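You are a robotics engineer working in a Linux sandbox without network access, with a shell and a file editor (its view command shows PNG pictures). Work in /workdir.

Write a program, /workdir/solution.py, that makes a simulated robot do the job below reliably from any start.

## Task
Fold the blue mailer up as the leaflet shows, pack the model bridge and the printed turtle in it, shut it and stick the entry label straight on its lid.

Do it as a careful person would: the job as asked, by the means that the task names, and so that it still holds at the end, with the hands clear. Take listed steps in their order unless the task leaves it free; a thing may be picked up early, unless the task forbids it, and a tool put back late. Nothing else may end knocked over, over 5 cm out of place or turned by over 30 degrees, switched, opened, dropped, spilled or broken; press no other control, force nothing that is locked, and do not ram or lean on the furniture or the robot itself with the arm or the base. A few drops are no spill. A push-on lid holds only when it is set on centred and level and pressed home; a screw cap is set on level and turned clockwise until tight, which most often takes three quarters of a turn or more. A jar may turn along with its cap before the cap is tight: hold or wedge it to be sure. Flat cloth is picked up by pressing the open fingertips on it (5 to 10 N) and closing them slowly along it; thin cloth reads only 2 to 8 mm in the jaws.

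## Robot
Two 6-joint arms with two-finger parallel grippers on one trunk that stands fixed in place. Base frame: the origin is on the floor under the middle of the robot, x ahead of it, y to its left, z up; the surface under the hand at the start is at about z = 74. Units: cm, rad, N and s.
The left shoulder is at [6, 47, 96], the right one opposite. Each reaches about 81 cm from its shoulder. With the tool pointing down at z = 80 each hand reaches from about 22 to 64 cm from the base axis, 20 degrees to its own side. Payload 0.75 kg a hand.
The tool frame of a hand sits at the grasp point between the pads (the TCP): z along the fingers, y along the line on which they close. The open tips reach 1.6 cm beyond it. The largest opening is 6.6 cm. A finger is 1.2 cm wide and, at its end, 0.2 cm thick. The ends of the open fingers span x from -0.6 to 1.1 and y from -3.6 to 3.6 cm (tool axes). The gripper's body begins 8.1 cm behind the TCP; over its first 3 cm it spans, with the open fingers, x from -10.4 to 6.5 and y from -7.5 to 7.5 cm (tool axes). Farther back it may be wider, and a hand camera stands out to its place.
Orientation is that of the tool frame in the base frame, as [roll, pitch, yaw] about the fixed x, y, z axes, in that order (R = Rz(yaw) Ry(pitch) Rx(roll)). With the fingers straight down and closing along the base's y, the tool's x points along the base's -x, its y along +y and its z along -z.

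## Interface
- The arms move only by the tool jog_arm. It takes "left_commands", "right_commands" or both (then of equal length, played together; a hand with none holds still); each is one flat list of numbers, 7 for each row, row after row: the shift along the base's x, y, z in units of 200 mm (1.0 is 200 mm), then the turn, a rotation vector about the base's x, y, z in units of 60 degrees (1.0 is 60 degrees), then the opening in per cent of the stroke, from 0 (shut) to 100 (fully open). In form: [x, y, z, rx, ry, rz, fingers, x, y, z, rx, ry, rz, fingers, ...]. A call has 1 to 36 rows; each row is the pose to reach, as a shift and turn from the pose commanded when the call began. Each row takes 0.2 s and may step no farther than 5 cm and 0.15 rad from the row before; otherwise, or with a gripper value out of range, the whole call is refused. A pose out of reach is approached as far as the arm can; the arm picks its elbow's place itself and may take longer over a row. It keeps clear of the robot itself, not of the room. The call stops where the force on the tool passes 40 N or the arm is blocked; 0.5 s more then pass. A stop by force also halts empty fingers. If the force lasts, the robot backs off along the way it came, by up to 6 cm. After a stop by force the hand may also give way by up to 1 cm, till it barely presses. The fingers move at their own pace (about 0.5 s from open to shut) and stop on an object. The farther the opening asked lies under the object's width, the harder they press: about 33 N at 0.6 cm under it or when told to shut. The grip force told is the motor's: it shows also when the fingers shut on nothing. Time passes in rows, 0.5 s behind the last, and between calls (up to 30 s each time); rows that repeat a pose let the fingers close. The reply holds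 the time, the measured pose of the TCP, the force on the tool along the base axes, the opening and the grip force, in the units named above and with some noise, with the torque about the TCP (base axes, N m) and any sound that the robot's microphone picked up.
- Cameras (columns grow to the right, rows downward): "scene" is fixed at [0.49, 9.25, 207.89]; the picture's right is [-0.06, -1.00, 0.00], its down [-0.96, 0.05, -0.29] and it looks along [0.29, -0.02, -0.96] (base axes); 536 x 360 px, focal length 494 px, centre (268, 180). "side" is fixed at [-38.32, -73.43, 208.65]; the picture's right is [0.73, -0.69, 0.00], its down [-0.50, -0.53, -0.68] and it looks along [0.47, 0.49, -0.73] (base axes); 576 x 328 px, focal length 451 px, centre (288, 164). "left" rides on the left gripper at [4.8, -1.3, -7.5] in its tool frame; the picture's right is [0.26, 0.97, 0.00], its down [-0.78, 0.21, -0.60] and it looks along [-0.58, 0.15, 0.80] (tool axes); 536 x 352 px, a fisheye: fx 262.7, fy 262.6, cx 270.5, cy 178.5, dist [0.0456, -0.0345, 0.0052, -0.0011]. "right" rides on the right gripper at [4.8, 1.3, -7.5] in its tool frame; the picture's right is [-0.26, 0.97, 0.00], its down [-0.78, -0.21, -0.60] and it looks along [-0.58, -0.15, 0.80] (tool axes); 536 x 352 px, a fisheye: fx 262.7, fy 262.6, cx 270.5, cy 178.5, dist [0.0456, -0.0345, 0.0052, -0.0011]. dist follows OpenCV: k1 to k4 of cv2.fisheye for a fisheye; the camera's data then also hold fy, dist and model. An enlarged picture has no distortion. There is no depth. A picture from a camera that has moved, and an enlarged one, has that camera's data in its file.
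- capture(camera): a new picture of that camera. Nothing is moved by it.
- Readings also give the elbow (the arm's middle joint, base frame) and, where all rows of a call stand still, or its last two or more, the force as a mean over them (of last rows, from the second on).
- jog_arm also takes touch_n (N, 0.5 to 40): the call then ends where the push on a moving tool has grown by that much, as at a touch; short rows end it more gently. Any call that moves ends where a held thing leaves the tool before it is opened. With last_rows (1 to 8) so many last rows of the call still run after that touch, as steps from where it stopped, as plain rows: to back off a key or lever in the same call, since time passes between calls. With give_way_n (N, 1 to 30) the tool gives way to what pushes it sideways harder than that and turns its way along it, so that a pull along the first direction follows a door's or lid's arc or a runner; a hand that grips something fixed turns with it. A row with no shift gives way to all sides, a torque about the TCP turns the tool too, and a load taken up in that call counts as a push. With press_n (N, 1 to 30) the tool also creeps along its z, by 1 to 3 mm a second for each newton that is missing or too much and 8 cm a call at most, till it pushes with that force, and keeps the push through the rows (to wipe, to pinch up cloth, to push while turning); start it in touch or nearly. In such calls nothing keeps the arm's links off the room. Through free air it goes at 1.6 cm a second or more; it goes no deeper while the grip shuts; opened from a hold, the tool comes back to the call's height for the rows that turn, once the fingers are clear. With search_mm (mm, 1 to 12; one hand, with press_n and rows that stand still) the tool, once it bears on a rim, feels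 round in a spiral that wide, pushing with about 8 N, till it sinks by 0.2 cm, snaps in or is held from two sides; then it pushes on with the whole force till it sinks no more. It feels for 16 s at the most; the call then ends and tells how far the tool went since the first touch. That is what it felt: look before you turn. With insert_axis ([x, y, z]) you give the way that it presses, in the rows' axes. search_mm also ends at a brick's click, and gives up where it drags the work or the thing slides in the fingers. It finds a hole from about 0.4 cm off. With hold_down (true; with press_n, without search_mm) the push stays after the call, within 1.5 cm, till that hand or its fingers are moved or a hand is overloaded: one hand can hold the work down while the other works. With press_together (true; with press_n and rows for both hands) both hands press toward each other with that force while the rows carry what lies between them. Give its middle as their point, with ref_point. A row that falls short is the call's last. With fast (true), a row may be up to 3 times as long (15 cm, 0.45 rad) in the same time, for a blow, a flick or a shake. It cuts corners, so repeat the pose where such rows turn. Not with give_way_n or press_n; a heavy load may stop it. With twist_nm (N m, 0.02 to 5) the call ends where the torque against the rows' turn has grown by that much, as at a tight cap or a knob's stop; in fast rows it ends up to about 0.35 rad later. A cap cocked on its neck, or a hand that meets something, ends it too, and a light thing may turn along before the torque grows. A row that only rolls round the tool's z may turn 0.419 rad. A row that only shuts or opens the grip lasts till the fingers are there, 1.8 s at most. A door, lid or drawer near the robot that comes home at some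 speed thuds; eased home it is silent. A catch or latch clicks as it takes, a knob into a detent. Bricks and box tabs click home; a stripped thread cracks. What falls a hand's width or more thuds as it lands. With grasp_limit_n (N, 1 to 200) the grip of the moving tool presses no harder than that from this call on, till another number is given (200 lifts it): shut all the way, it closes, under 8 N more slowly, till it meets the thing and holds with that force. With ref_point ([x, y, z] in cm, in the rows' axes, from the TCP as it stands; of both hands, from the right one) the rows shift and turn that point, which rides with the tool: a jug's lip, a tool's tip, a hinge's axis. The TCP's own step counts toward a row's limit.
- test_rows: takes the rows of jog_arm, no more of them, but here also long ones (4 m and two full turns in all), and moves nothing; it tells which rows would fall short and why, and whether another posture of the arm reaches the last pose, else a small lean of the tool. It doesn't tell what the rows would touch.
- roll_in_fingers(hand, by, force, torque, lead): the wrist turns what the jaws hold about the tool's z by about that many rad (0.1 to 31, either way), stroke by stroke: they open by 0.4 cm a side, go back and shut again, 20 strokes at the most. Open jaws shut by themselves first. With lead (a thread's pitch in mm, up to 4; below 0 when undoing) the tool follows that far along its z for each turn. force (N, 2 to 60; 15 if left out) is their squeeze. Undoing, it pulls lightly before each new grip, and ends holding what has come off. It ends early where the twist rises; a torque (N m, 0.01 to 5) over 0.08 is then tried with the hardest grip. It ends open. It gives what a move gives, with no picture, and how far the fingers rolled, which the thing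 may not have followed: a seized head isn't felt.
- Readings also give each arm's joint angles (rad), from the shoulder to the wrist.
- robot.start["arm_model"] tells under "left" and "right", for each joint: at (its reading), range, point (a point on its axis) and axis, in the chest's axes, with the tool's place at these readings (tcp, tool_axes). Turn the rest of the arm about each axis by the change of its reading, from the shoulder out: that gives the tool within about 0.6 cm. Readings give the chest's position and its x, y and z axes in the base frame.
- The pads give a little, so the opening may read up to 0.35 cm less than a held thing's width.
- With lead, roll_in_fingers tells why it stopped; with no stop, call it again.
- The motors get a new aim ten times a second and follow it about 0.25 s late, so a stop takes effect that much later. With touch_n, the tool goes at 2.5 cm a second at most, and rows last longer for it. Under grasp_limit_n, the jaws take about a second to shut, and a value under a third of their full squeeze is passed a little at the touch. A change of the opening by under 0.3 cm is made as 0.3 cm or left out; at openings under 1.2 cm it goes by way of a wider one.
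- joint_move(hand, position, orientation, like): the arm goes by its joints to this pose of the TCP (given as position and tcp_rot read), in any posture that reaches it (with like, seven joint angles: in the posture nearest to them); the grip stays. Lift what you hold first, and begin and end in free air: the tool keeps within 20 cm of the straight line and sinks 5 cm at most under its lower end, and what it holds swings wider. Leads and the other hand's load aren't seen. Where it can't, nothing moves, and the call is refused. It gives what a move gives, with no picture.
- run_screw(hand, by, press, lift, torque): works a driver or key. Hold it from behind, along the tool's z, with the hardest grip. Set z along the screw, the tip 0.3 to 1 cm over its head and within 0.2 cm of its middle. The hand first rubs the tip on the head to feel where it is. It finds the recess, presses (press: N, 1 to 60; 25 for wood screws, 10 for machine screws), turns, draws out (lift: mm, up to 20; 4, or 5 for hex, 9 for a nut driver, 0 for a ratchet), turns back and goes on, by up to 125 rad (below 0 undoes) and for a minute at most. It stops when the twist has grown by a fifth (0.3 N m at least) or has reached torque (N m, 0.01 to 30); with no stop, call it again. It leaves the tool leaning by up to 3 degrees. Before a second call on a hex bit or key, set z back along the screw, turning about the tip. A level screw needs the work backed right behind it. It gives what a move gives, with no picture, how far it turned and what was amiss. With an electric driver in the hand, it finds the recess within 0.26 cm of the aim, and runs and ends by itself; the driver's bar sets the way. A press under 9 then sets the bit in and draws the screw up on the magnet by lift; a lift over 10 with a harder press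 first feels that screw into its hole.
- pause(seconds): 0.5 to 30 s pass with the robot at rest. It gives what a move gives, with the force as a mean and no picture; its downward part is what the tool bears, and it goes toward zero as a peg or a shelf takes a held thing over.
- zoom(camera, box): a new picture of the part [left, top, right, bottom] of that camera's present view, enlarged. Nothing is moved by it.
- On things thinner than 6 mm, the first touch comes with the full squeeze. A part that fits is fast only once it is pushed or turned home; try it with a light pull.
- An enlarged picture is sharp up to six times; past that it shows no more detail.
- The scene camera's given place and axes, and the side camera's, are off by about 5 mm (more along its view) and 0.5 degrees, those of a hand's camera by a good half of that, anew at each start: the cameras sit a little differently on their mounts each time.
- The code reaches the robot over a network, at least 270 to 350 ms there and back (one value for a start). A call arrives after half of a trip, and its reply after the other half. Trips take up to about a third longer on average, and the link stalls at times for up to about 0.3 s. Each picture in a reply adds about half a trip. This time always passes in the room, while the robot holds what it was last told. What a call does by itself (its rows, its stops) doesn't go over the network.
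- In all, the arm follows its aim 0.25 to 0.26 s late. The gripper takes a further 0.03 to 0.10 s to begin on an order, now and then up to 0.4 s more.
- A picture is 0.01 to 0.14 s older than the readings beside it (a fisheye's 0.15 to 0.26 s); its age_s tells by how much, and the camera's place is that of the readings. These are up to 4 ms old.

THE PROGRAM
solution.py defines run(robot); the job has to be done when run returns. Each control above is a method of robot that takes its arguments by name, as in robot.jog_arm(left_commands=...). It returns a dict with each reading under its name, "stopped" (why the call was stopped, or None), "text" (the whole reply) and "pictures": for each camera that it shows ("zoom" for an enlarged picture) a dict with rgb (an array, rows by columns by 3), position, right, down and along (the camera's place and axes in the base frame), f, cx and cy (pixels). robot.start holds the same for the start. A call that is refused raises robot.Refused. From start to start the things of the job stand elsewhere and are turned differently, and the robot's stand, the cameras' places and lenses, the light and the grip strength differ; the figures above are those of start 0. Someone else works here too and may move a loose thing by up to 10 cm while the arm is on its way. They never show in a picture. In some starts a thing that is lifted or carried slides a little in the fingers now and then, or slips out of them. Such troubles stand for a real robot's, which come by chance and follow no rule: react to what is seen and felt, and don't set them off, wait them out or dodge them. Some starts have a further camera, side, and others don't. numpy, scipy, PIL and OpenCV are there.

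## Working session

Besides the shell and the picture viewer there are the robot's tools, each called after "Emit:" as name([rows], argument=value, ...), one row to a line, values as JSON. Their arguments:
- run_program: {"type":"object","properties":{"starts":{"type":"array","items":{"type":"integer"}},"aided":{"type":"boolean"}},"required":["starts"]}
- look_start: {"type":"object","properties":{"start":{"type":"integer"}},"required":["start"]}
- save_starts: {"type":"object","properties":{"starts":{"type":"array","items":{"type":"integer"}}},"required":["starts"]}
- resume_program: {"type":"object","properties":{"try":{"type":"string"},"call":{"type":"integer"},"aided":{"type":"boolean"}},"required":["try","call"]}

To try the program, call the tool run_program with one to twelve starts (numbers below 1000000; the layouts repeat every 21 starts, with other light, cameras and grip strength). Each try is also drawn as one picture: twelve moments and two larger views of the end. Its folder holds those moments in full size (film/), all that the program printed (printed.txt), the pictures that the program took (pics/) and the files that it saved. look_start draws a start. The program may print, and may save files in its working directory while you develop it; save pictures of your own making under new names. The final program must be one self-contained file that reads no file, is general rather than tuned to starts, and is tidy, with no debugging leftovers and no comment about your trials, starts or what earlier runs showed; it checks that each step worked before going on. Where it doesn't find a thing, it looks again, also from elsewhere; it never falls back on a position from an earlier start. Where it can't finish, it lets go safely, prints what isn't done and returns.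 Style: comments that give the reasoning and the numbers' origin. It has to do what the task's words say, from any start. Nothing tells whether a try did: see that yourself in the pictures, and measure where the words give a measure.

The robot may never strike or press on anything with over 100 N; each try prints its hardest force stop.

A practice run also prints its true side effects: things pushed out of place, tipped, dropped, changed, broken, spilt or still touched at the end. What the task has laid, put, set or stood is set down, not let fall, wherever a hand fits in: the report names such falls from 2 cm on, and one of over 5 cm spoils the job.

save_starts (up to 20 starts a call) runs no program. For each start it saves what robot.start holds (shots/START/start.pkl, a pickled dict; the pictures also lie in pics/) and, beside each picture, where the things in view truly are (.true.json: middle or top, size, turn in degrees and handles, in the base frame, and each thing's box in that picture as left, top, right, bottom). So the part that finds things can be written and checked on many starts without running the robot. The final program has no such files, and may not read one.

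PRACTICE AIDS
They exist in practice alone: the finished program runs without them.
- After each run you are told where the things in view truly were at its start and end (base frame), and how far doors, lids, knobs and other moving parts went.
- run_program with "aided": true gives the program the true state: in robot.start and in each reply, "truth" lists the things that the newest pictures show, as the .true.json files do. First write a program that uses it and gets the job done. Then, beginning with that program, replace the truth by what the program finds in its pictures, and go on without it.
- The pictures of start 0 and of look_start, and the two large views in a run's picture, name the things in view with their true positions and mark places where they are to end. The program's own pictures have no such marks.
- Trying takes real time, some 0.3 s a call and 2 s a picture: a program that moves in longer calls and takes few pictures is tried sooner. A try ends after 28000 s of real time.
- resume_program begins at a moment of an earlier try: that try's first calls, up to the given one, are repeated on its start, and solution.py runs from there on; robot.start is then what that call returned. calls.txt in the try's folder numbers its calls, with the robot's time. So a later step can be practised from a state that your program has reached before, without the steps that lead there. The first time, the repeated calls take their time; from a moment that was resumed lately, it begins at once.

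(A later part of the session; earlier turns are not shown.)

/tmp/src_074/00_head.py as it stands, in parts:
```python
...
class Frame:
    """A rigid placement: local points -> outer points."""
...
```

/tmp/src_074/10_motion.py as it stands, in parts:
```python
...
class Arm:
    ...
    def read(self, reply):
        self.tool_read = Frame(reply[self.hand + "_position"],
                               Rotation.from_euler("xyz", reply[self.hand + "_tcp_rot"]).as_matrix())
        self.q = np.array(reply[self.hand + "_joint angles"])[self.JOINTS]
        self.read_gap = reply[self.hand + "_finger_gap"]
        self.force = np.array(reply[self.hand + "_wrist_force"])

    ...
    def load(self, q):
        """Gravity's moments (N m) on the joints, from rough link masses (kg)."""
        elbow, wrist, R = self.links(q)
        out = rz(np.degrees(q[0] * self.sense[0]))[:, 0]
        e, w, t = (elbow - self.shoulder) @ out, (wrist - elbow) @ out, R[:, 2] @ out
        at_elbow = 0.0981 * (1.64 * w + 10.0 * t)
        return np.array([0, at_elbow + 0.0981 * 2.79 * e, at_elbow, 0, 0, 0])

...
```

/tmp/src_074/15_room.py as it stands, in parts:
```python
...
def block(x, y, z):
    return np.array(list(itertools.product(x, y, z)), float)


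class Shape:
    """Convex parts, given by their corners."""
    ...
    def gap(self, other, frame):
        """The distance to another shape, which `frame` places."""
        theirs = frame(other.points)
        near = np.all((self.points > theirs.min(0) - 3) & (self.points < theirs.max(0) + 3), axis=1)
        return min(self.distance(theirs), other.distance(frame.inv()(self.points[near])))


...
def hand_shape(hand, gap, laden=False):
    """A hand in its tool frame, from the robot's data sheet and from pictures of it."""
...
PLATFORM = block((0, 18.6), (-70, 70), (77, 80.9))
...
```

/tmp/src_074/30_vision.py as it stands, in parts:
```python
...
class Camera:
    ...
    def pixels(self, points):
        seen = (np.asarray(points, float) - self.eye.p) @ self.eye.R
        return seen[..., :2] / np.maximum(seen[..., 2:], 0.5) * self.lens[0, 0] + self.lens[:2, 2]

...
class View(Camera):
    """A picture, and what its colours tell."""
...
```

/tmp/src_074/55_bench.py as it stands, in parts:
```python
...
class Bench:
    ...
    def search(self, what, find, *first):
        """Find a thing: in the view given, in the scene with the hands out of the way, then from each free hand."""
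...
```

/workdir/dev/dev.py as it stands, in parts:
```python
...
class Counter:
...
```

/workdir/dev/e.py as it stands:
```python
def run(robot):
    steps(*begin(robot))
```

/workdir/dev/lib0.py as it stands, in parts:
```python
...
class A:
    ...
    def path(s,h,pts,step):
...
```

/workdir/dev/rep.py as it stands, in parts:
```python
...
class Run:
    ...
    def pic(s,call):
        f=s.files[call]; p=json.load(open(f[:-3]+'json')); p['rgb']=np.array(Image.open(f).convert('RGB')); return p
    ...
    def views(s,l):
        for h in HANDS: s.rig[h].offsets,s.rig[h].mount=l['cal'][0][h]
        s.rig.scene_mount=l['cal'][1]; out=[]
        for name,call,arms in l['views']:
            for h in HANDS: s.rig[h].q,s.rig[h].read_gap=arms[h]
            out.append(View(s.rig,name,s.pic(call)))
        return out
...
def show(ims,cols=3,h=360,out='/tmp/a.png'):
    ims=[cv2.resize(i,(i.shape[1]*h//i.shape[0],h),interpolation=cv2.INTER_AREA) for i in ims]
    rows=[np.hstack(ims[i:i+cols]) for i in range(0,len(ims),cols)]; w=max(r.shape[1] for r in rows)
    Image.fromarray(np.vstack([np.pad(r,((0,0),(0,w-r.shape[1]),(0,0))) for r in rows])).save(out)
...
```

View /tmp/a.png

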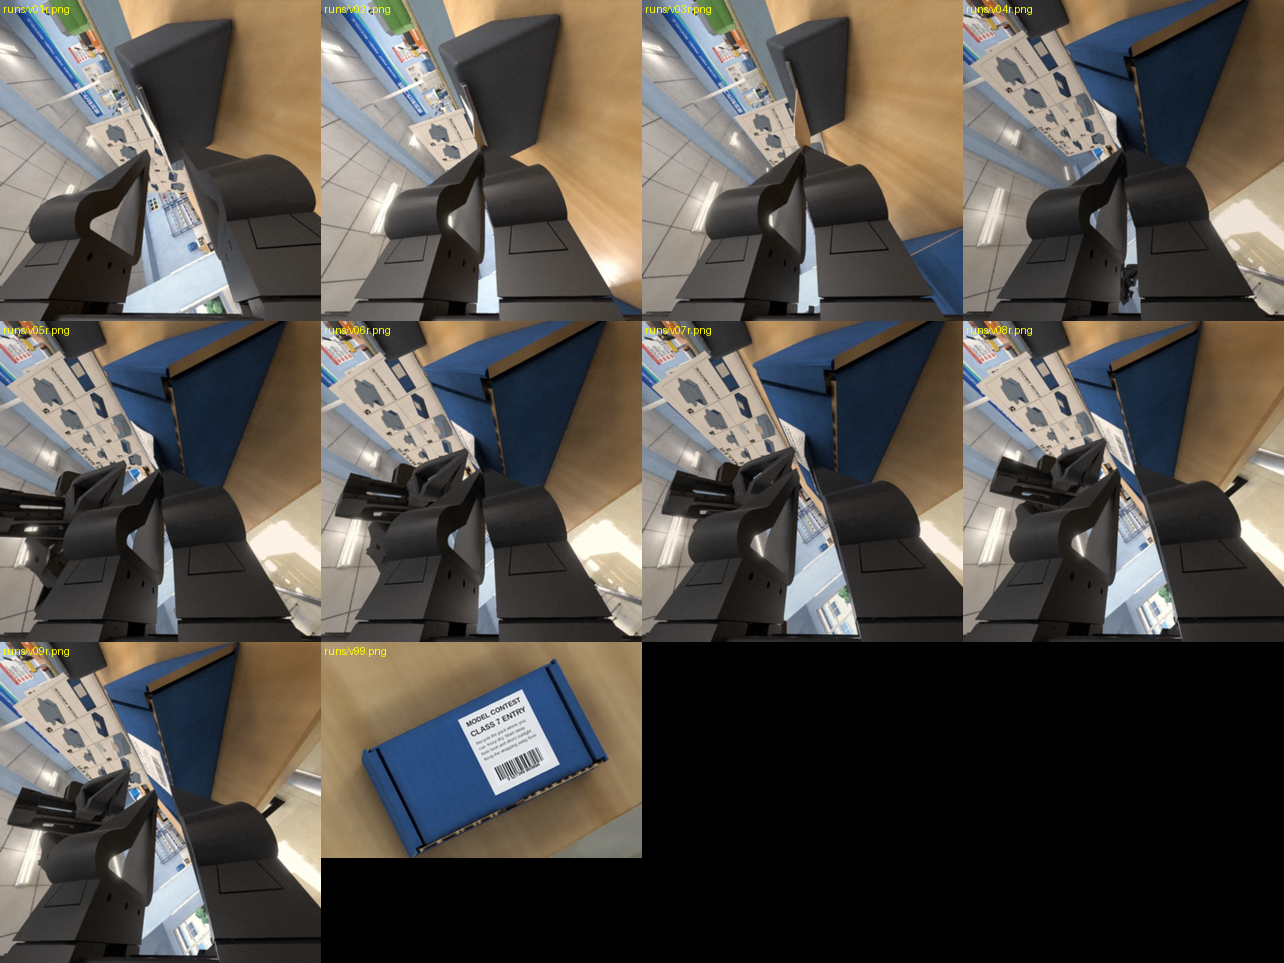

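```bash
cd /workdir; python3 - <<'E'
import pickle,re,collections
o=pickle.load(open('/workdir/runs/075_start12/probe.pkl','rb'))
c=collections.Counter(re.sub(r'[\d.]+','#',x[-1])[:230] for x in o)
for k,v in c.most_common(6): print(v,k)
print([x[-1] for x in o if 'every' not in x[-1]][0][:700])
E
```

```text
17 right hand would fall short: row #, #, #, #, #, #, #, #, #, #, # (row #: the arm would meet the robot's body; short by # cm and # rad; no clear posture reaches the last pose from here)
17 right hand would fall short: row #, #, #, #, #, #, #, #, #, #, #, #, #, #, # (row #: the arm would meet the robot's body; short by # cm and # rad; no clear posture reaches the last pose from here)
13 every row is in reach
12 right hand would fall short: row #, #, #, #, #, #, # (row #: the arm would meet the robot's body; short by # cm and # rad; no clear posture reaches the last pose from here; it does with the tool turned by [-#, #, #] rad about the 
12 right hand would fall short: row #, #, #, #, #, #, #, #, #, #, #, #, #, #, #, #, #, #, #, #, #, #, #, #, #, #, # (row #: the arm would meet the robot's body; short by # cm and # rad; no clear posture reaches the last pose from her
10 right hand would fall short: row #, #, #, #, #, #, #, #, #, #, #, #, #, # (row #: the arm would meet the robot's body; short by # cm and # rad; no clear posture reaches the last pose from here)
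right hand would fall short: row 33, 34, 35, 36 (row 33: the arm would meet the robot's body; short by 0.6 cm and 0.0 rad; no clear posture reaches the last pose from here; it does with the tool turned by [0.0, 0.262, 0.0] rad about the base axes)
```

```bash
cd /workdir && cat > dev/t_probe.py <<'E'
import pickle,glob
exec(''.join(open(f).read() for f in sorted(glob.glob('/workdir/src/*.py'))))
o=pickle.load(open('/workdir/runs/075_start12/probe.pkl','rb')); PL=Shape([PLATFORM]); xs=np.linspace(37.5,20,36); H=hand_shape('right',0)
print('az lean: [side0 z=-3..1.5 | side25]  robot limit / model limit')
for key,g in itertools.groupby(o,key=lambda x:x[:2]):
    s=''
    for az,lean,side,z,Ts,t in g:
        m=re.search(r'short: row (\d+).*?\(row \d+: ([^;]*)',t); lim=xs[int(m[1])-1]+.25 if m else 20
        d=[PL.gap(H,Frame(*T)) for T in Ts]; k=[i for i,v in enumerate(d) if v<0]; mine=xs[k[0]]+.25 if k else 20
        s+=' %4.1f/%4.1f%s'%(lim,mine,'' if not m or 'body' in m[2] else '?')
    print('%3d %3d'%key,s)
E
python3 dev/t_probe.py
```

```text
az lean: [side0 z=-3..1.5 | side25]  robot limit / model limit
-90 -10  21.8/23.2 21.8/20.2 21.2/20.2 20.0/20.2 21.8/23.2 21.8/23.2 21.2/20.8 20.0/20.8
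-90   0  23.8/24.8 23.8/24.8 23.2/21.2 20.0/21.2 23.8/24.8 23.8/24.8 23.8/21.2 20.2/21.2
-90  12  25.8/27.2 25.8/26.8 25.8/22.8 25.2/22.8 25.2/27.2 25.2/26.8 25.2/26.2 25.2/22.8
-90  25  27.2/29.2 27.2/29.2 27.2/28.8 27.2/28.2 37.8/29.2? 37.8/29.2? 37.8/28.8? 27.2/28.2
-60 -10  21.8/24.2 21.8/21.2 20.8/21.2 20.0/20.8 21.8/24.2 21.8/23.8 21.8/22.8 21.2/20.8
-60   0  23.2/25.8 23.8/25.8 23.2/22.2 20.8/22.2 23.2/25.8 23.8/25.8 23.8/24.8 23.2/22.2
-60  12  25.2/27.8 25.2/27.8 25.2/27.2 24.8/23.8 25.2/27.8 25.2/27.8 25.2/27.2 25.2/25.8
-60  25  27.2/30.2 27.2/30.2 27.2/29.8 27.2/28.8 37.8/29.8? 37.8/29.8? 37.8/29.8? 26.8/28.8
-30 -10  22.8/23.2 22.8/21.2 20.8/21.2 20.0/20.8 22.8/23.8 22.8/23.2 21.2/22.8 20.8/21.2
-30   0  24.8/26.2 24.8/24.8 24.8/22.8 20.8/21.8 24.8/26.2 24.8/24.8 24.8/24.8 22.2/22.8
-30  12  26.8/28.2 26.8/28.2 26.8/23.8 26.2/23.8 26.8/28.8 26.8/28.2 26.8/26.2 26.2/25.8
-30  25  28.8/30.8 28.8/30.8 28.8/30.2 28.8/29.8 37.8/30.2? 37.8/30.2? 28.8/30.2 28.8/29.8
  0 -10  23.2/21.2 23.2/20.2 20.2/20.2 20.0/20.2 23.2/24.8 23.2/23.8 23.2/20.8 20.0/20.8
  0   0  25.2/26.2 25.2/21.8 25.2/21.8 20.2/21.2 25.2/26.2 25.2/26.2 25.2/21.8 24.8/21.8
  0  12  27.2/28.2 27.2/28.2 27.2/23.2 26.8/22.8 27.2/28.2 27.2/28.2 27.2/27.8 26.8/23.2
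  0  25  29.2/30.2 29.2/30.2 29.2/30.2 29.2/29.2 37.8/30.8? 37.8/30.8? 29.2/30.2 29.2/29.2
 30 -10  23.2/21.8 23.2/21.8 20.8/21.8 20.0/20.8 23.8/25.2 23.8/24.2 23.8/22.8 23.2/20.8
 30   0  25.2/26.8 25.2/22.8 24.8/22.8 21.2/22.2 25.2/26.8 25.2/26.8 25.2/24.8 24.8/22.2
 30  12  27.8/28.8 27.2/28.8 27.2/24.2 26.8/23.8 27.2/28.8 26.8/28.8 26.8/28.2 26.8/26.2
 30  25  30.2/31.8 30.2/31.2 30.2/30.8 29.2/30.2 30.8/31.8 30.8/30.8 29.8/30.8 28.2/30.2
 60 -10  24.8/21.8 21.2/21.8 20.8/21.8 20.2/21.2 21.8/24.2 21.8/24.2 21.8/22.8 21.8/21.8
 60   0  28.2/25.2 27.2/22.8 22.8/22.8 21.2/22.2 27.8/25.2 23.2/25.2 23.2/25.2 23.2/22.8
 60  12  30.8/32.2 30.8/32.2 30.2/24.2 24.8/24.2 31.2/32.2 30.8/27.2 29.8/26.8 24.8/26.8
 60  25  33.2/35.2 33.2/34.8 33.2/34.2 33.2/33.8 33.2/35.8 33.2/35.2 33.2/34.2 33.2/28.2
 90 -10  20.0/20.8 20.0/20.8 20.0/20.8 20.0/20.2 26.8/23.2 26.2/21.2 20.2/21.2 20.0/21.2
 90   0  28.8/22.2 27.8/21.8 20.2/21.8 20.2/21.8 29.2/30.2 28.8/22.2 28.2/22.2 20.8/22.2
 90  12  31.8/32.8 31.8/32.8 30.8/23.2 21.8/23.2 31.2/32.8 31.2/32.8 31.2/32.2 30.8/23.2
 90  25  33.8/35.8 33.8/35.8 33.8/34.8 33.8/34.2 33.2/35.8 33.2/35.2 33.2/34.8 33.2/34.2
```

```bash
cd /workdir && cat > dev/t_probe2.py <<'E'
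import pickle,glob
from scipy.optimize import differential_evolution
exec(''.join(open(f).read() for f in sorted(glob.glob('/workdir/src/*.py'))))
np.set_printoptions(suppress=True,precision=1,linewidth=200)
o=pickle.load(open('/workdir/runs/075_start12/probe.pkl','rb')); xs=np.linspace(37.5,20,36); D=[]
for az,lean,side,z,Ts,t in o:
    m=re.search(r'short: row (\d+).*?\(row \d+: ([^;]*)',t)
    if m and 'body' not in m[2]: continue
    D.append((Ts[0][0]-(37.5,0,0),Ts[0][1],xs[int(m[1])-1]+.25 if m else 19.7))
P=np.array([d[0] for d in D]);R=np.array([d[1] for d in D]);L=np.array([d[2] for d in D])
E=np.array([(i,i^b) for i in range(8) for b in(1,2,4) if i<i^b])
def lim(parts,x0,z0):
    C=np.array(parts); W=np.einsum('nij,pkj->npki',R,C)+P[:,None,None]
    a,b=W[:,:,E[:,0]],W[:,:,E[:,1]]; t=(z0-a[...,2])/(b[...,2]-a[...,2]+1e-9)
    c=np.where((t>0)&(t<1),a[...,0]+t*(b[...,0]-a[...,0]),9).min((1,2)); v=np.where(W[...,2]<z0,W[...,0],9).min((1,2))
    return np.maximum(x0-np.minimum(c,v),19.7)
def parts(p):
    f=np.r_[block((-0.35, 0.85), (0, 0.2), [1.6]), block((-p[12], p[12]), (0, p[13]), [-4.5])]; g=block((-p[12], p[12]), (0, p[13]), [-4.5,-7.5])
    return [block((p[0],p[1]),(-p[2],p[2]),(-10.3,p[3])),block((3,p[4]),(1.3-p[5],1.3+p[6]),(-10.5,p[7])),block((p[8],-3),(-p[9],p[9]),(p[10],p[11])),f,f*(1,-1,1),g,g*(1,-1,1)]
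p0=np.array([-3.3,2.8,7.5,-7.7,6.5,2,2,-6.8,-11.6,2.3,-13.8,-9.2,3.05,2.9])
c=lambda p,x,z:np.mean(np.sqrt(.04+(lim(parts(p),x,z)-L)**2))
r=differential_evolution(lambda v:c(p0,*v),[(16,20),(79,85)],seed=0); print(r.x,r.fun)
r=differential_evolution(lambda v:c(v[2:],*v[:2])+.003*np.abs(v[2:]-p0).sum(),[(16,20),(79,85)]+[(v-2,v+2) for v in p0],seed=0,maxiter=120,popsize=8); print(r.x[:2],r.x[2:],p0,r.fun); e=lim(parts(r.x[2:]),*r.x[:2])-L; print(np.sort(e)[:8],np.sort(e)[-8:])
E
OMP_NUM_THREADS=1 python3 dev/t_probe2.py
```

```text
[16.7 83.3] 0.5063953303372539
[16.7 84. ] [ -2.3   1.5   8.3  -7.6   6.9   1.8   0.5  -8.4 -11.7   1.8 -13.3  -9.9   3.4   3. ] [ -3.3   2.8   7.5  -7.7   6.5   2.    2.   -6.8 -11.6   2.3 -13.8  -9.2   3.    2.9] 0.3772214865909221
[-1.6 -0.7 -0.6 -0.6 -0.6 -0.6 -0.5 -0.5] [0.5 0.5 0.6 0.7 0.9 1.5 1.5 4.5]
```

```bash
cd /workdir && cat > /tmp/p.py <<'E'
import sys; sys.path.insert(0,'/workdir/dev')
from rep import *
r=Run('070_start2'); r.views(r.looks[0]); ims=[]
calls=sorted(r.files)[:22]
for c in calls[3:6]+calls[6:9]:
    p=r.pic(c); v=View(r.rig,'left',p); im=np.uint8(255*(p['rgb']/255)**.45).copy()
    for (x,z),col in(((18.2,80.5),(255,0,0)),((17.8,83.3),(0,255,0)),((16.7,83.3),(0,0,255))):
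        for q in v.pixels(block([x],np.arange(-40,40,2.),[z])): cv2.circle(im,tuple(np.int32(q)),1,col,-1)
    ims.append(im)
show(ims,3,380)
E
python3 /tmp/p.py
```

```text
(no output)
```

View /tmp/a.png

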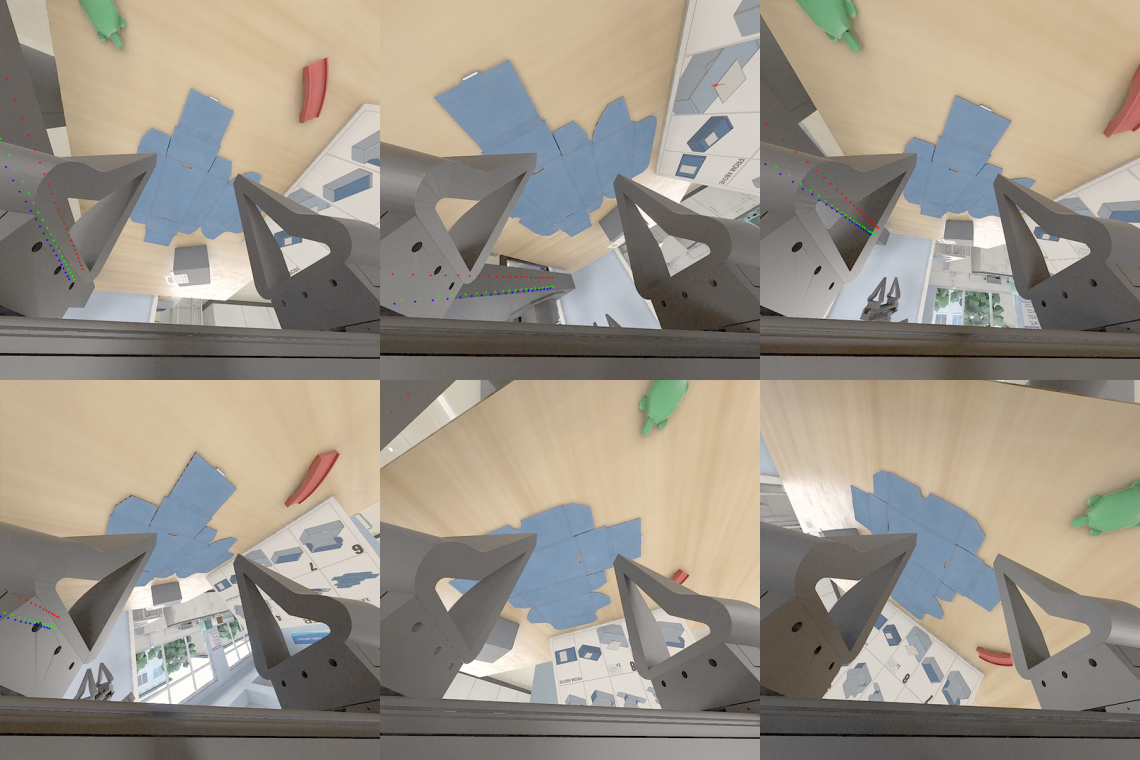

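```bash
cd /workdir; python3 - <<'E'
s=open('/workdir/dev/t_probe2.py').read()
s=s[:s.index('r=differential_evolution')]+'''
r=differential_evolution(lambda v:c(v,17.7,83.4)+.002*np.abs(v-p0).sum(),[(v-2,v+2) for v in p0],seed=0,maxiter=150,popsize=8,tol=1e-3); print(r.x,p0,r.fun,sep='\\n'); e=lim(parts(r.x),17.7,83.4)-L; print(np.sort(e)[:8],np.sort(e)[-8:])
'''
exec(s)
E
```

```text
[ -1.7   1.3   7.3  -7.1   5.8   1.2   0.1  -7.1 -10.8   1.6 -12.7  -9.3   2.4   2.4]
[ -3.3   2.8   7.5  -7.7   6.5   2.    2.   -6.8 -11.6   2.3 -13.8  -9.2   3.    2.9]
0.36940384249175984
[-0.6 -0.6 -0.6 -0.6 -0.6 -0.5 -0.5 -0.5] [0.6 0.6 0.6 0.8 1.  1.8 2.2 5.6]
```

```bash
cd /workdir && wc -l src/* dev/*.py && cat mk.sh
```

```text
    99 src/00_head.py
   297 src/10_motion.py
   129 src/15_room.py
    97 src/20_mailer.py
    26 src/25_things.py
   298 src/30_vision.py
   298 src/40_fold.py
    40 src/45_label.py
   126 src/50_place.py
   306 src/55_bench.py
   184 src/60_job.py
    47 dev/calfit.py
    25 dev/calfit2.py
    38 dev/clear.py
    12 dev/dat.py
    88 dev/des.py
    88 dev/dev.py
   116 dev/dev_old.py
    30 dev/dry.py
     0 dev/dry_more.py
     2 dev/e.py
    33 dev/e_back.py
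    20 dev/e_back2.py
    21 dev/e_chain.py
    22 dev/e_data.py
    32 dev/e_ears.py
    12 dev/e_label.py
    15 dev/e_lid.py
    28 dev/e_overfold.py
    12 dev/e_press.py
    18 dev/e_roll.py
    34 dev/e_side.py
     9 dev/ed.py
    22 dev/kin.py
    15 dev/lay.py
    90 dev/lib0.py
    38 dev/play.py
    48 dev/reg.py
    44 dev/rep.py
    16 dev/stiff.py
    26 dev/t_cal.py
    14 dev/t_cal2.py
    16 dev/t_cal3.py
    20 dev/t_cal4.py
    16 dev/t_cal5.py
    21 dev/t_cal6.py
    18 dev/t_find.py
     6 dev/t_lab.py
    16 dev/t_lay.py
    15 dev/t_leaf.py
    11 dev/t_probe.py
    23 dev/t_probe2.py
    29 dev/t_reg.py
    19 dev/util.py
    22 dev/x.py
  3147 total
#!/usr/bin/env python3
import sys,glob,zlib,base64,os
os.chdir('/workdir')
exp=sys.argv[1] if len(sys.argv)>1 else 'dev/e.py'
s=''.join(open(f).read() for f in sorted(glob.glob('src/*.py')))
if exp!='final':
    res=name=None
    if len(sys.argv)>2:
        run,name=sys.argv[2].split(':'); d=sorted(glob.glob('runs/%s*'%run))[-1]; b=open('%s/state_%s.pkl'%(d,name),'rb').read()
        res=base64.b64encode(zlib.compress(b)).decode(); print('resume',d,'call',int(b.split(b'\n')[0]))
    s+=open('dev/dev.py').read()+'RESUME=%r\nFROM=%r\n'%(res,name)+open(exp).read()
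compile(s,'solution.py','exec'); open('solution.py','w').write(s)
```

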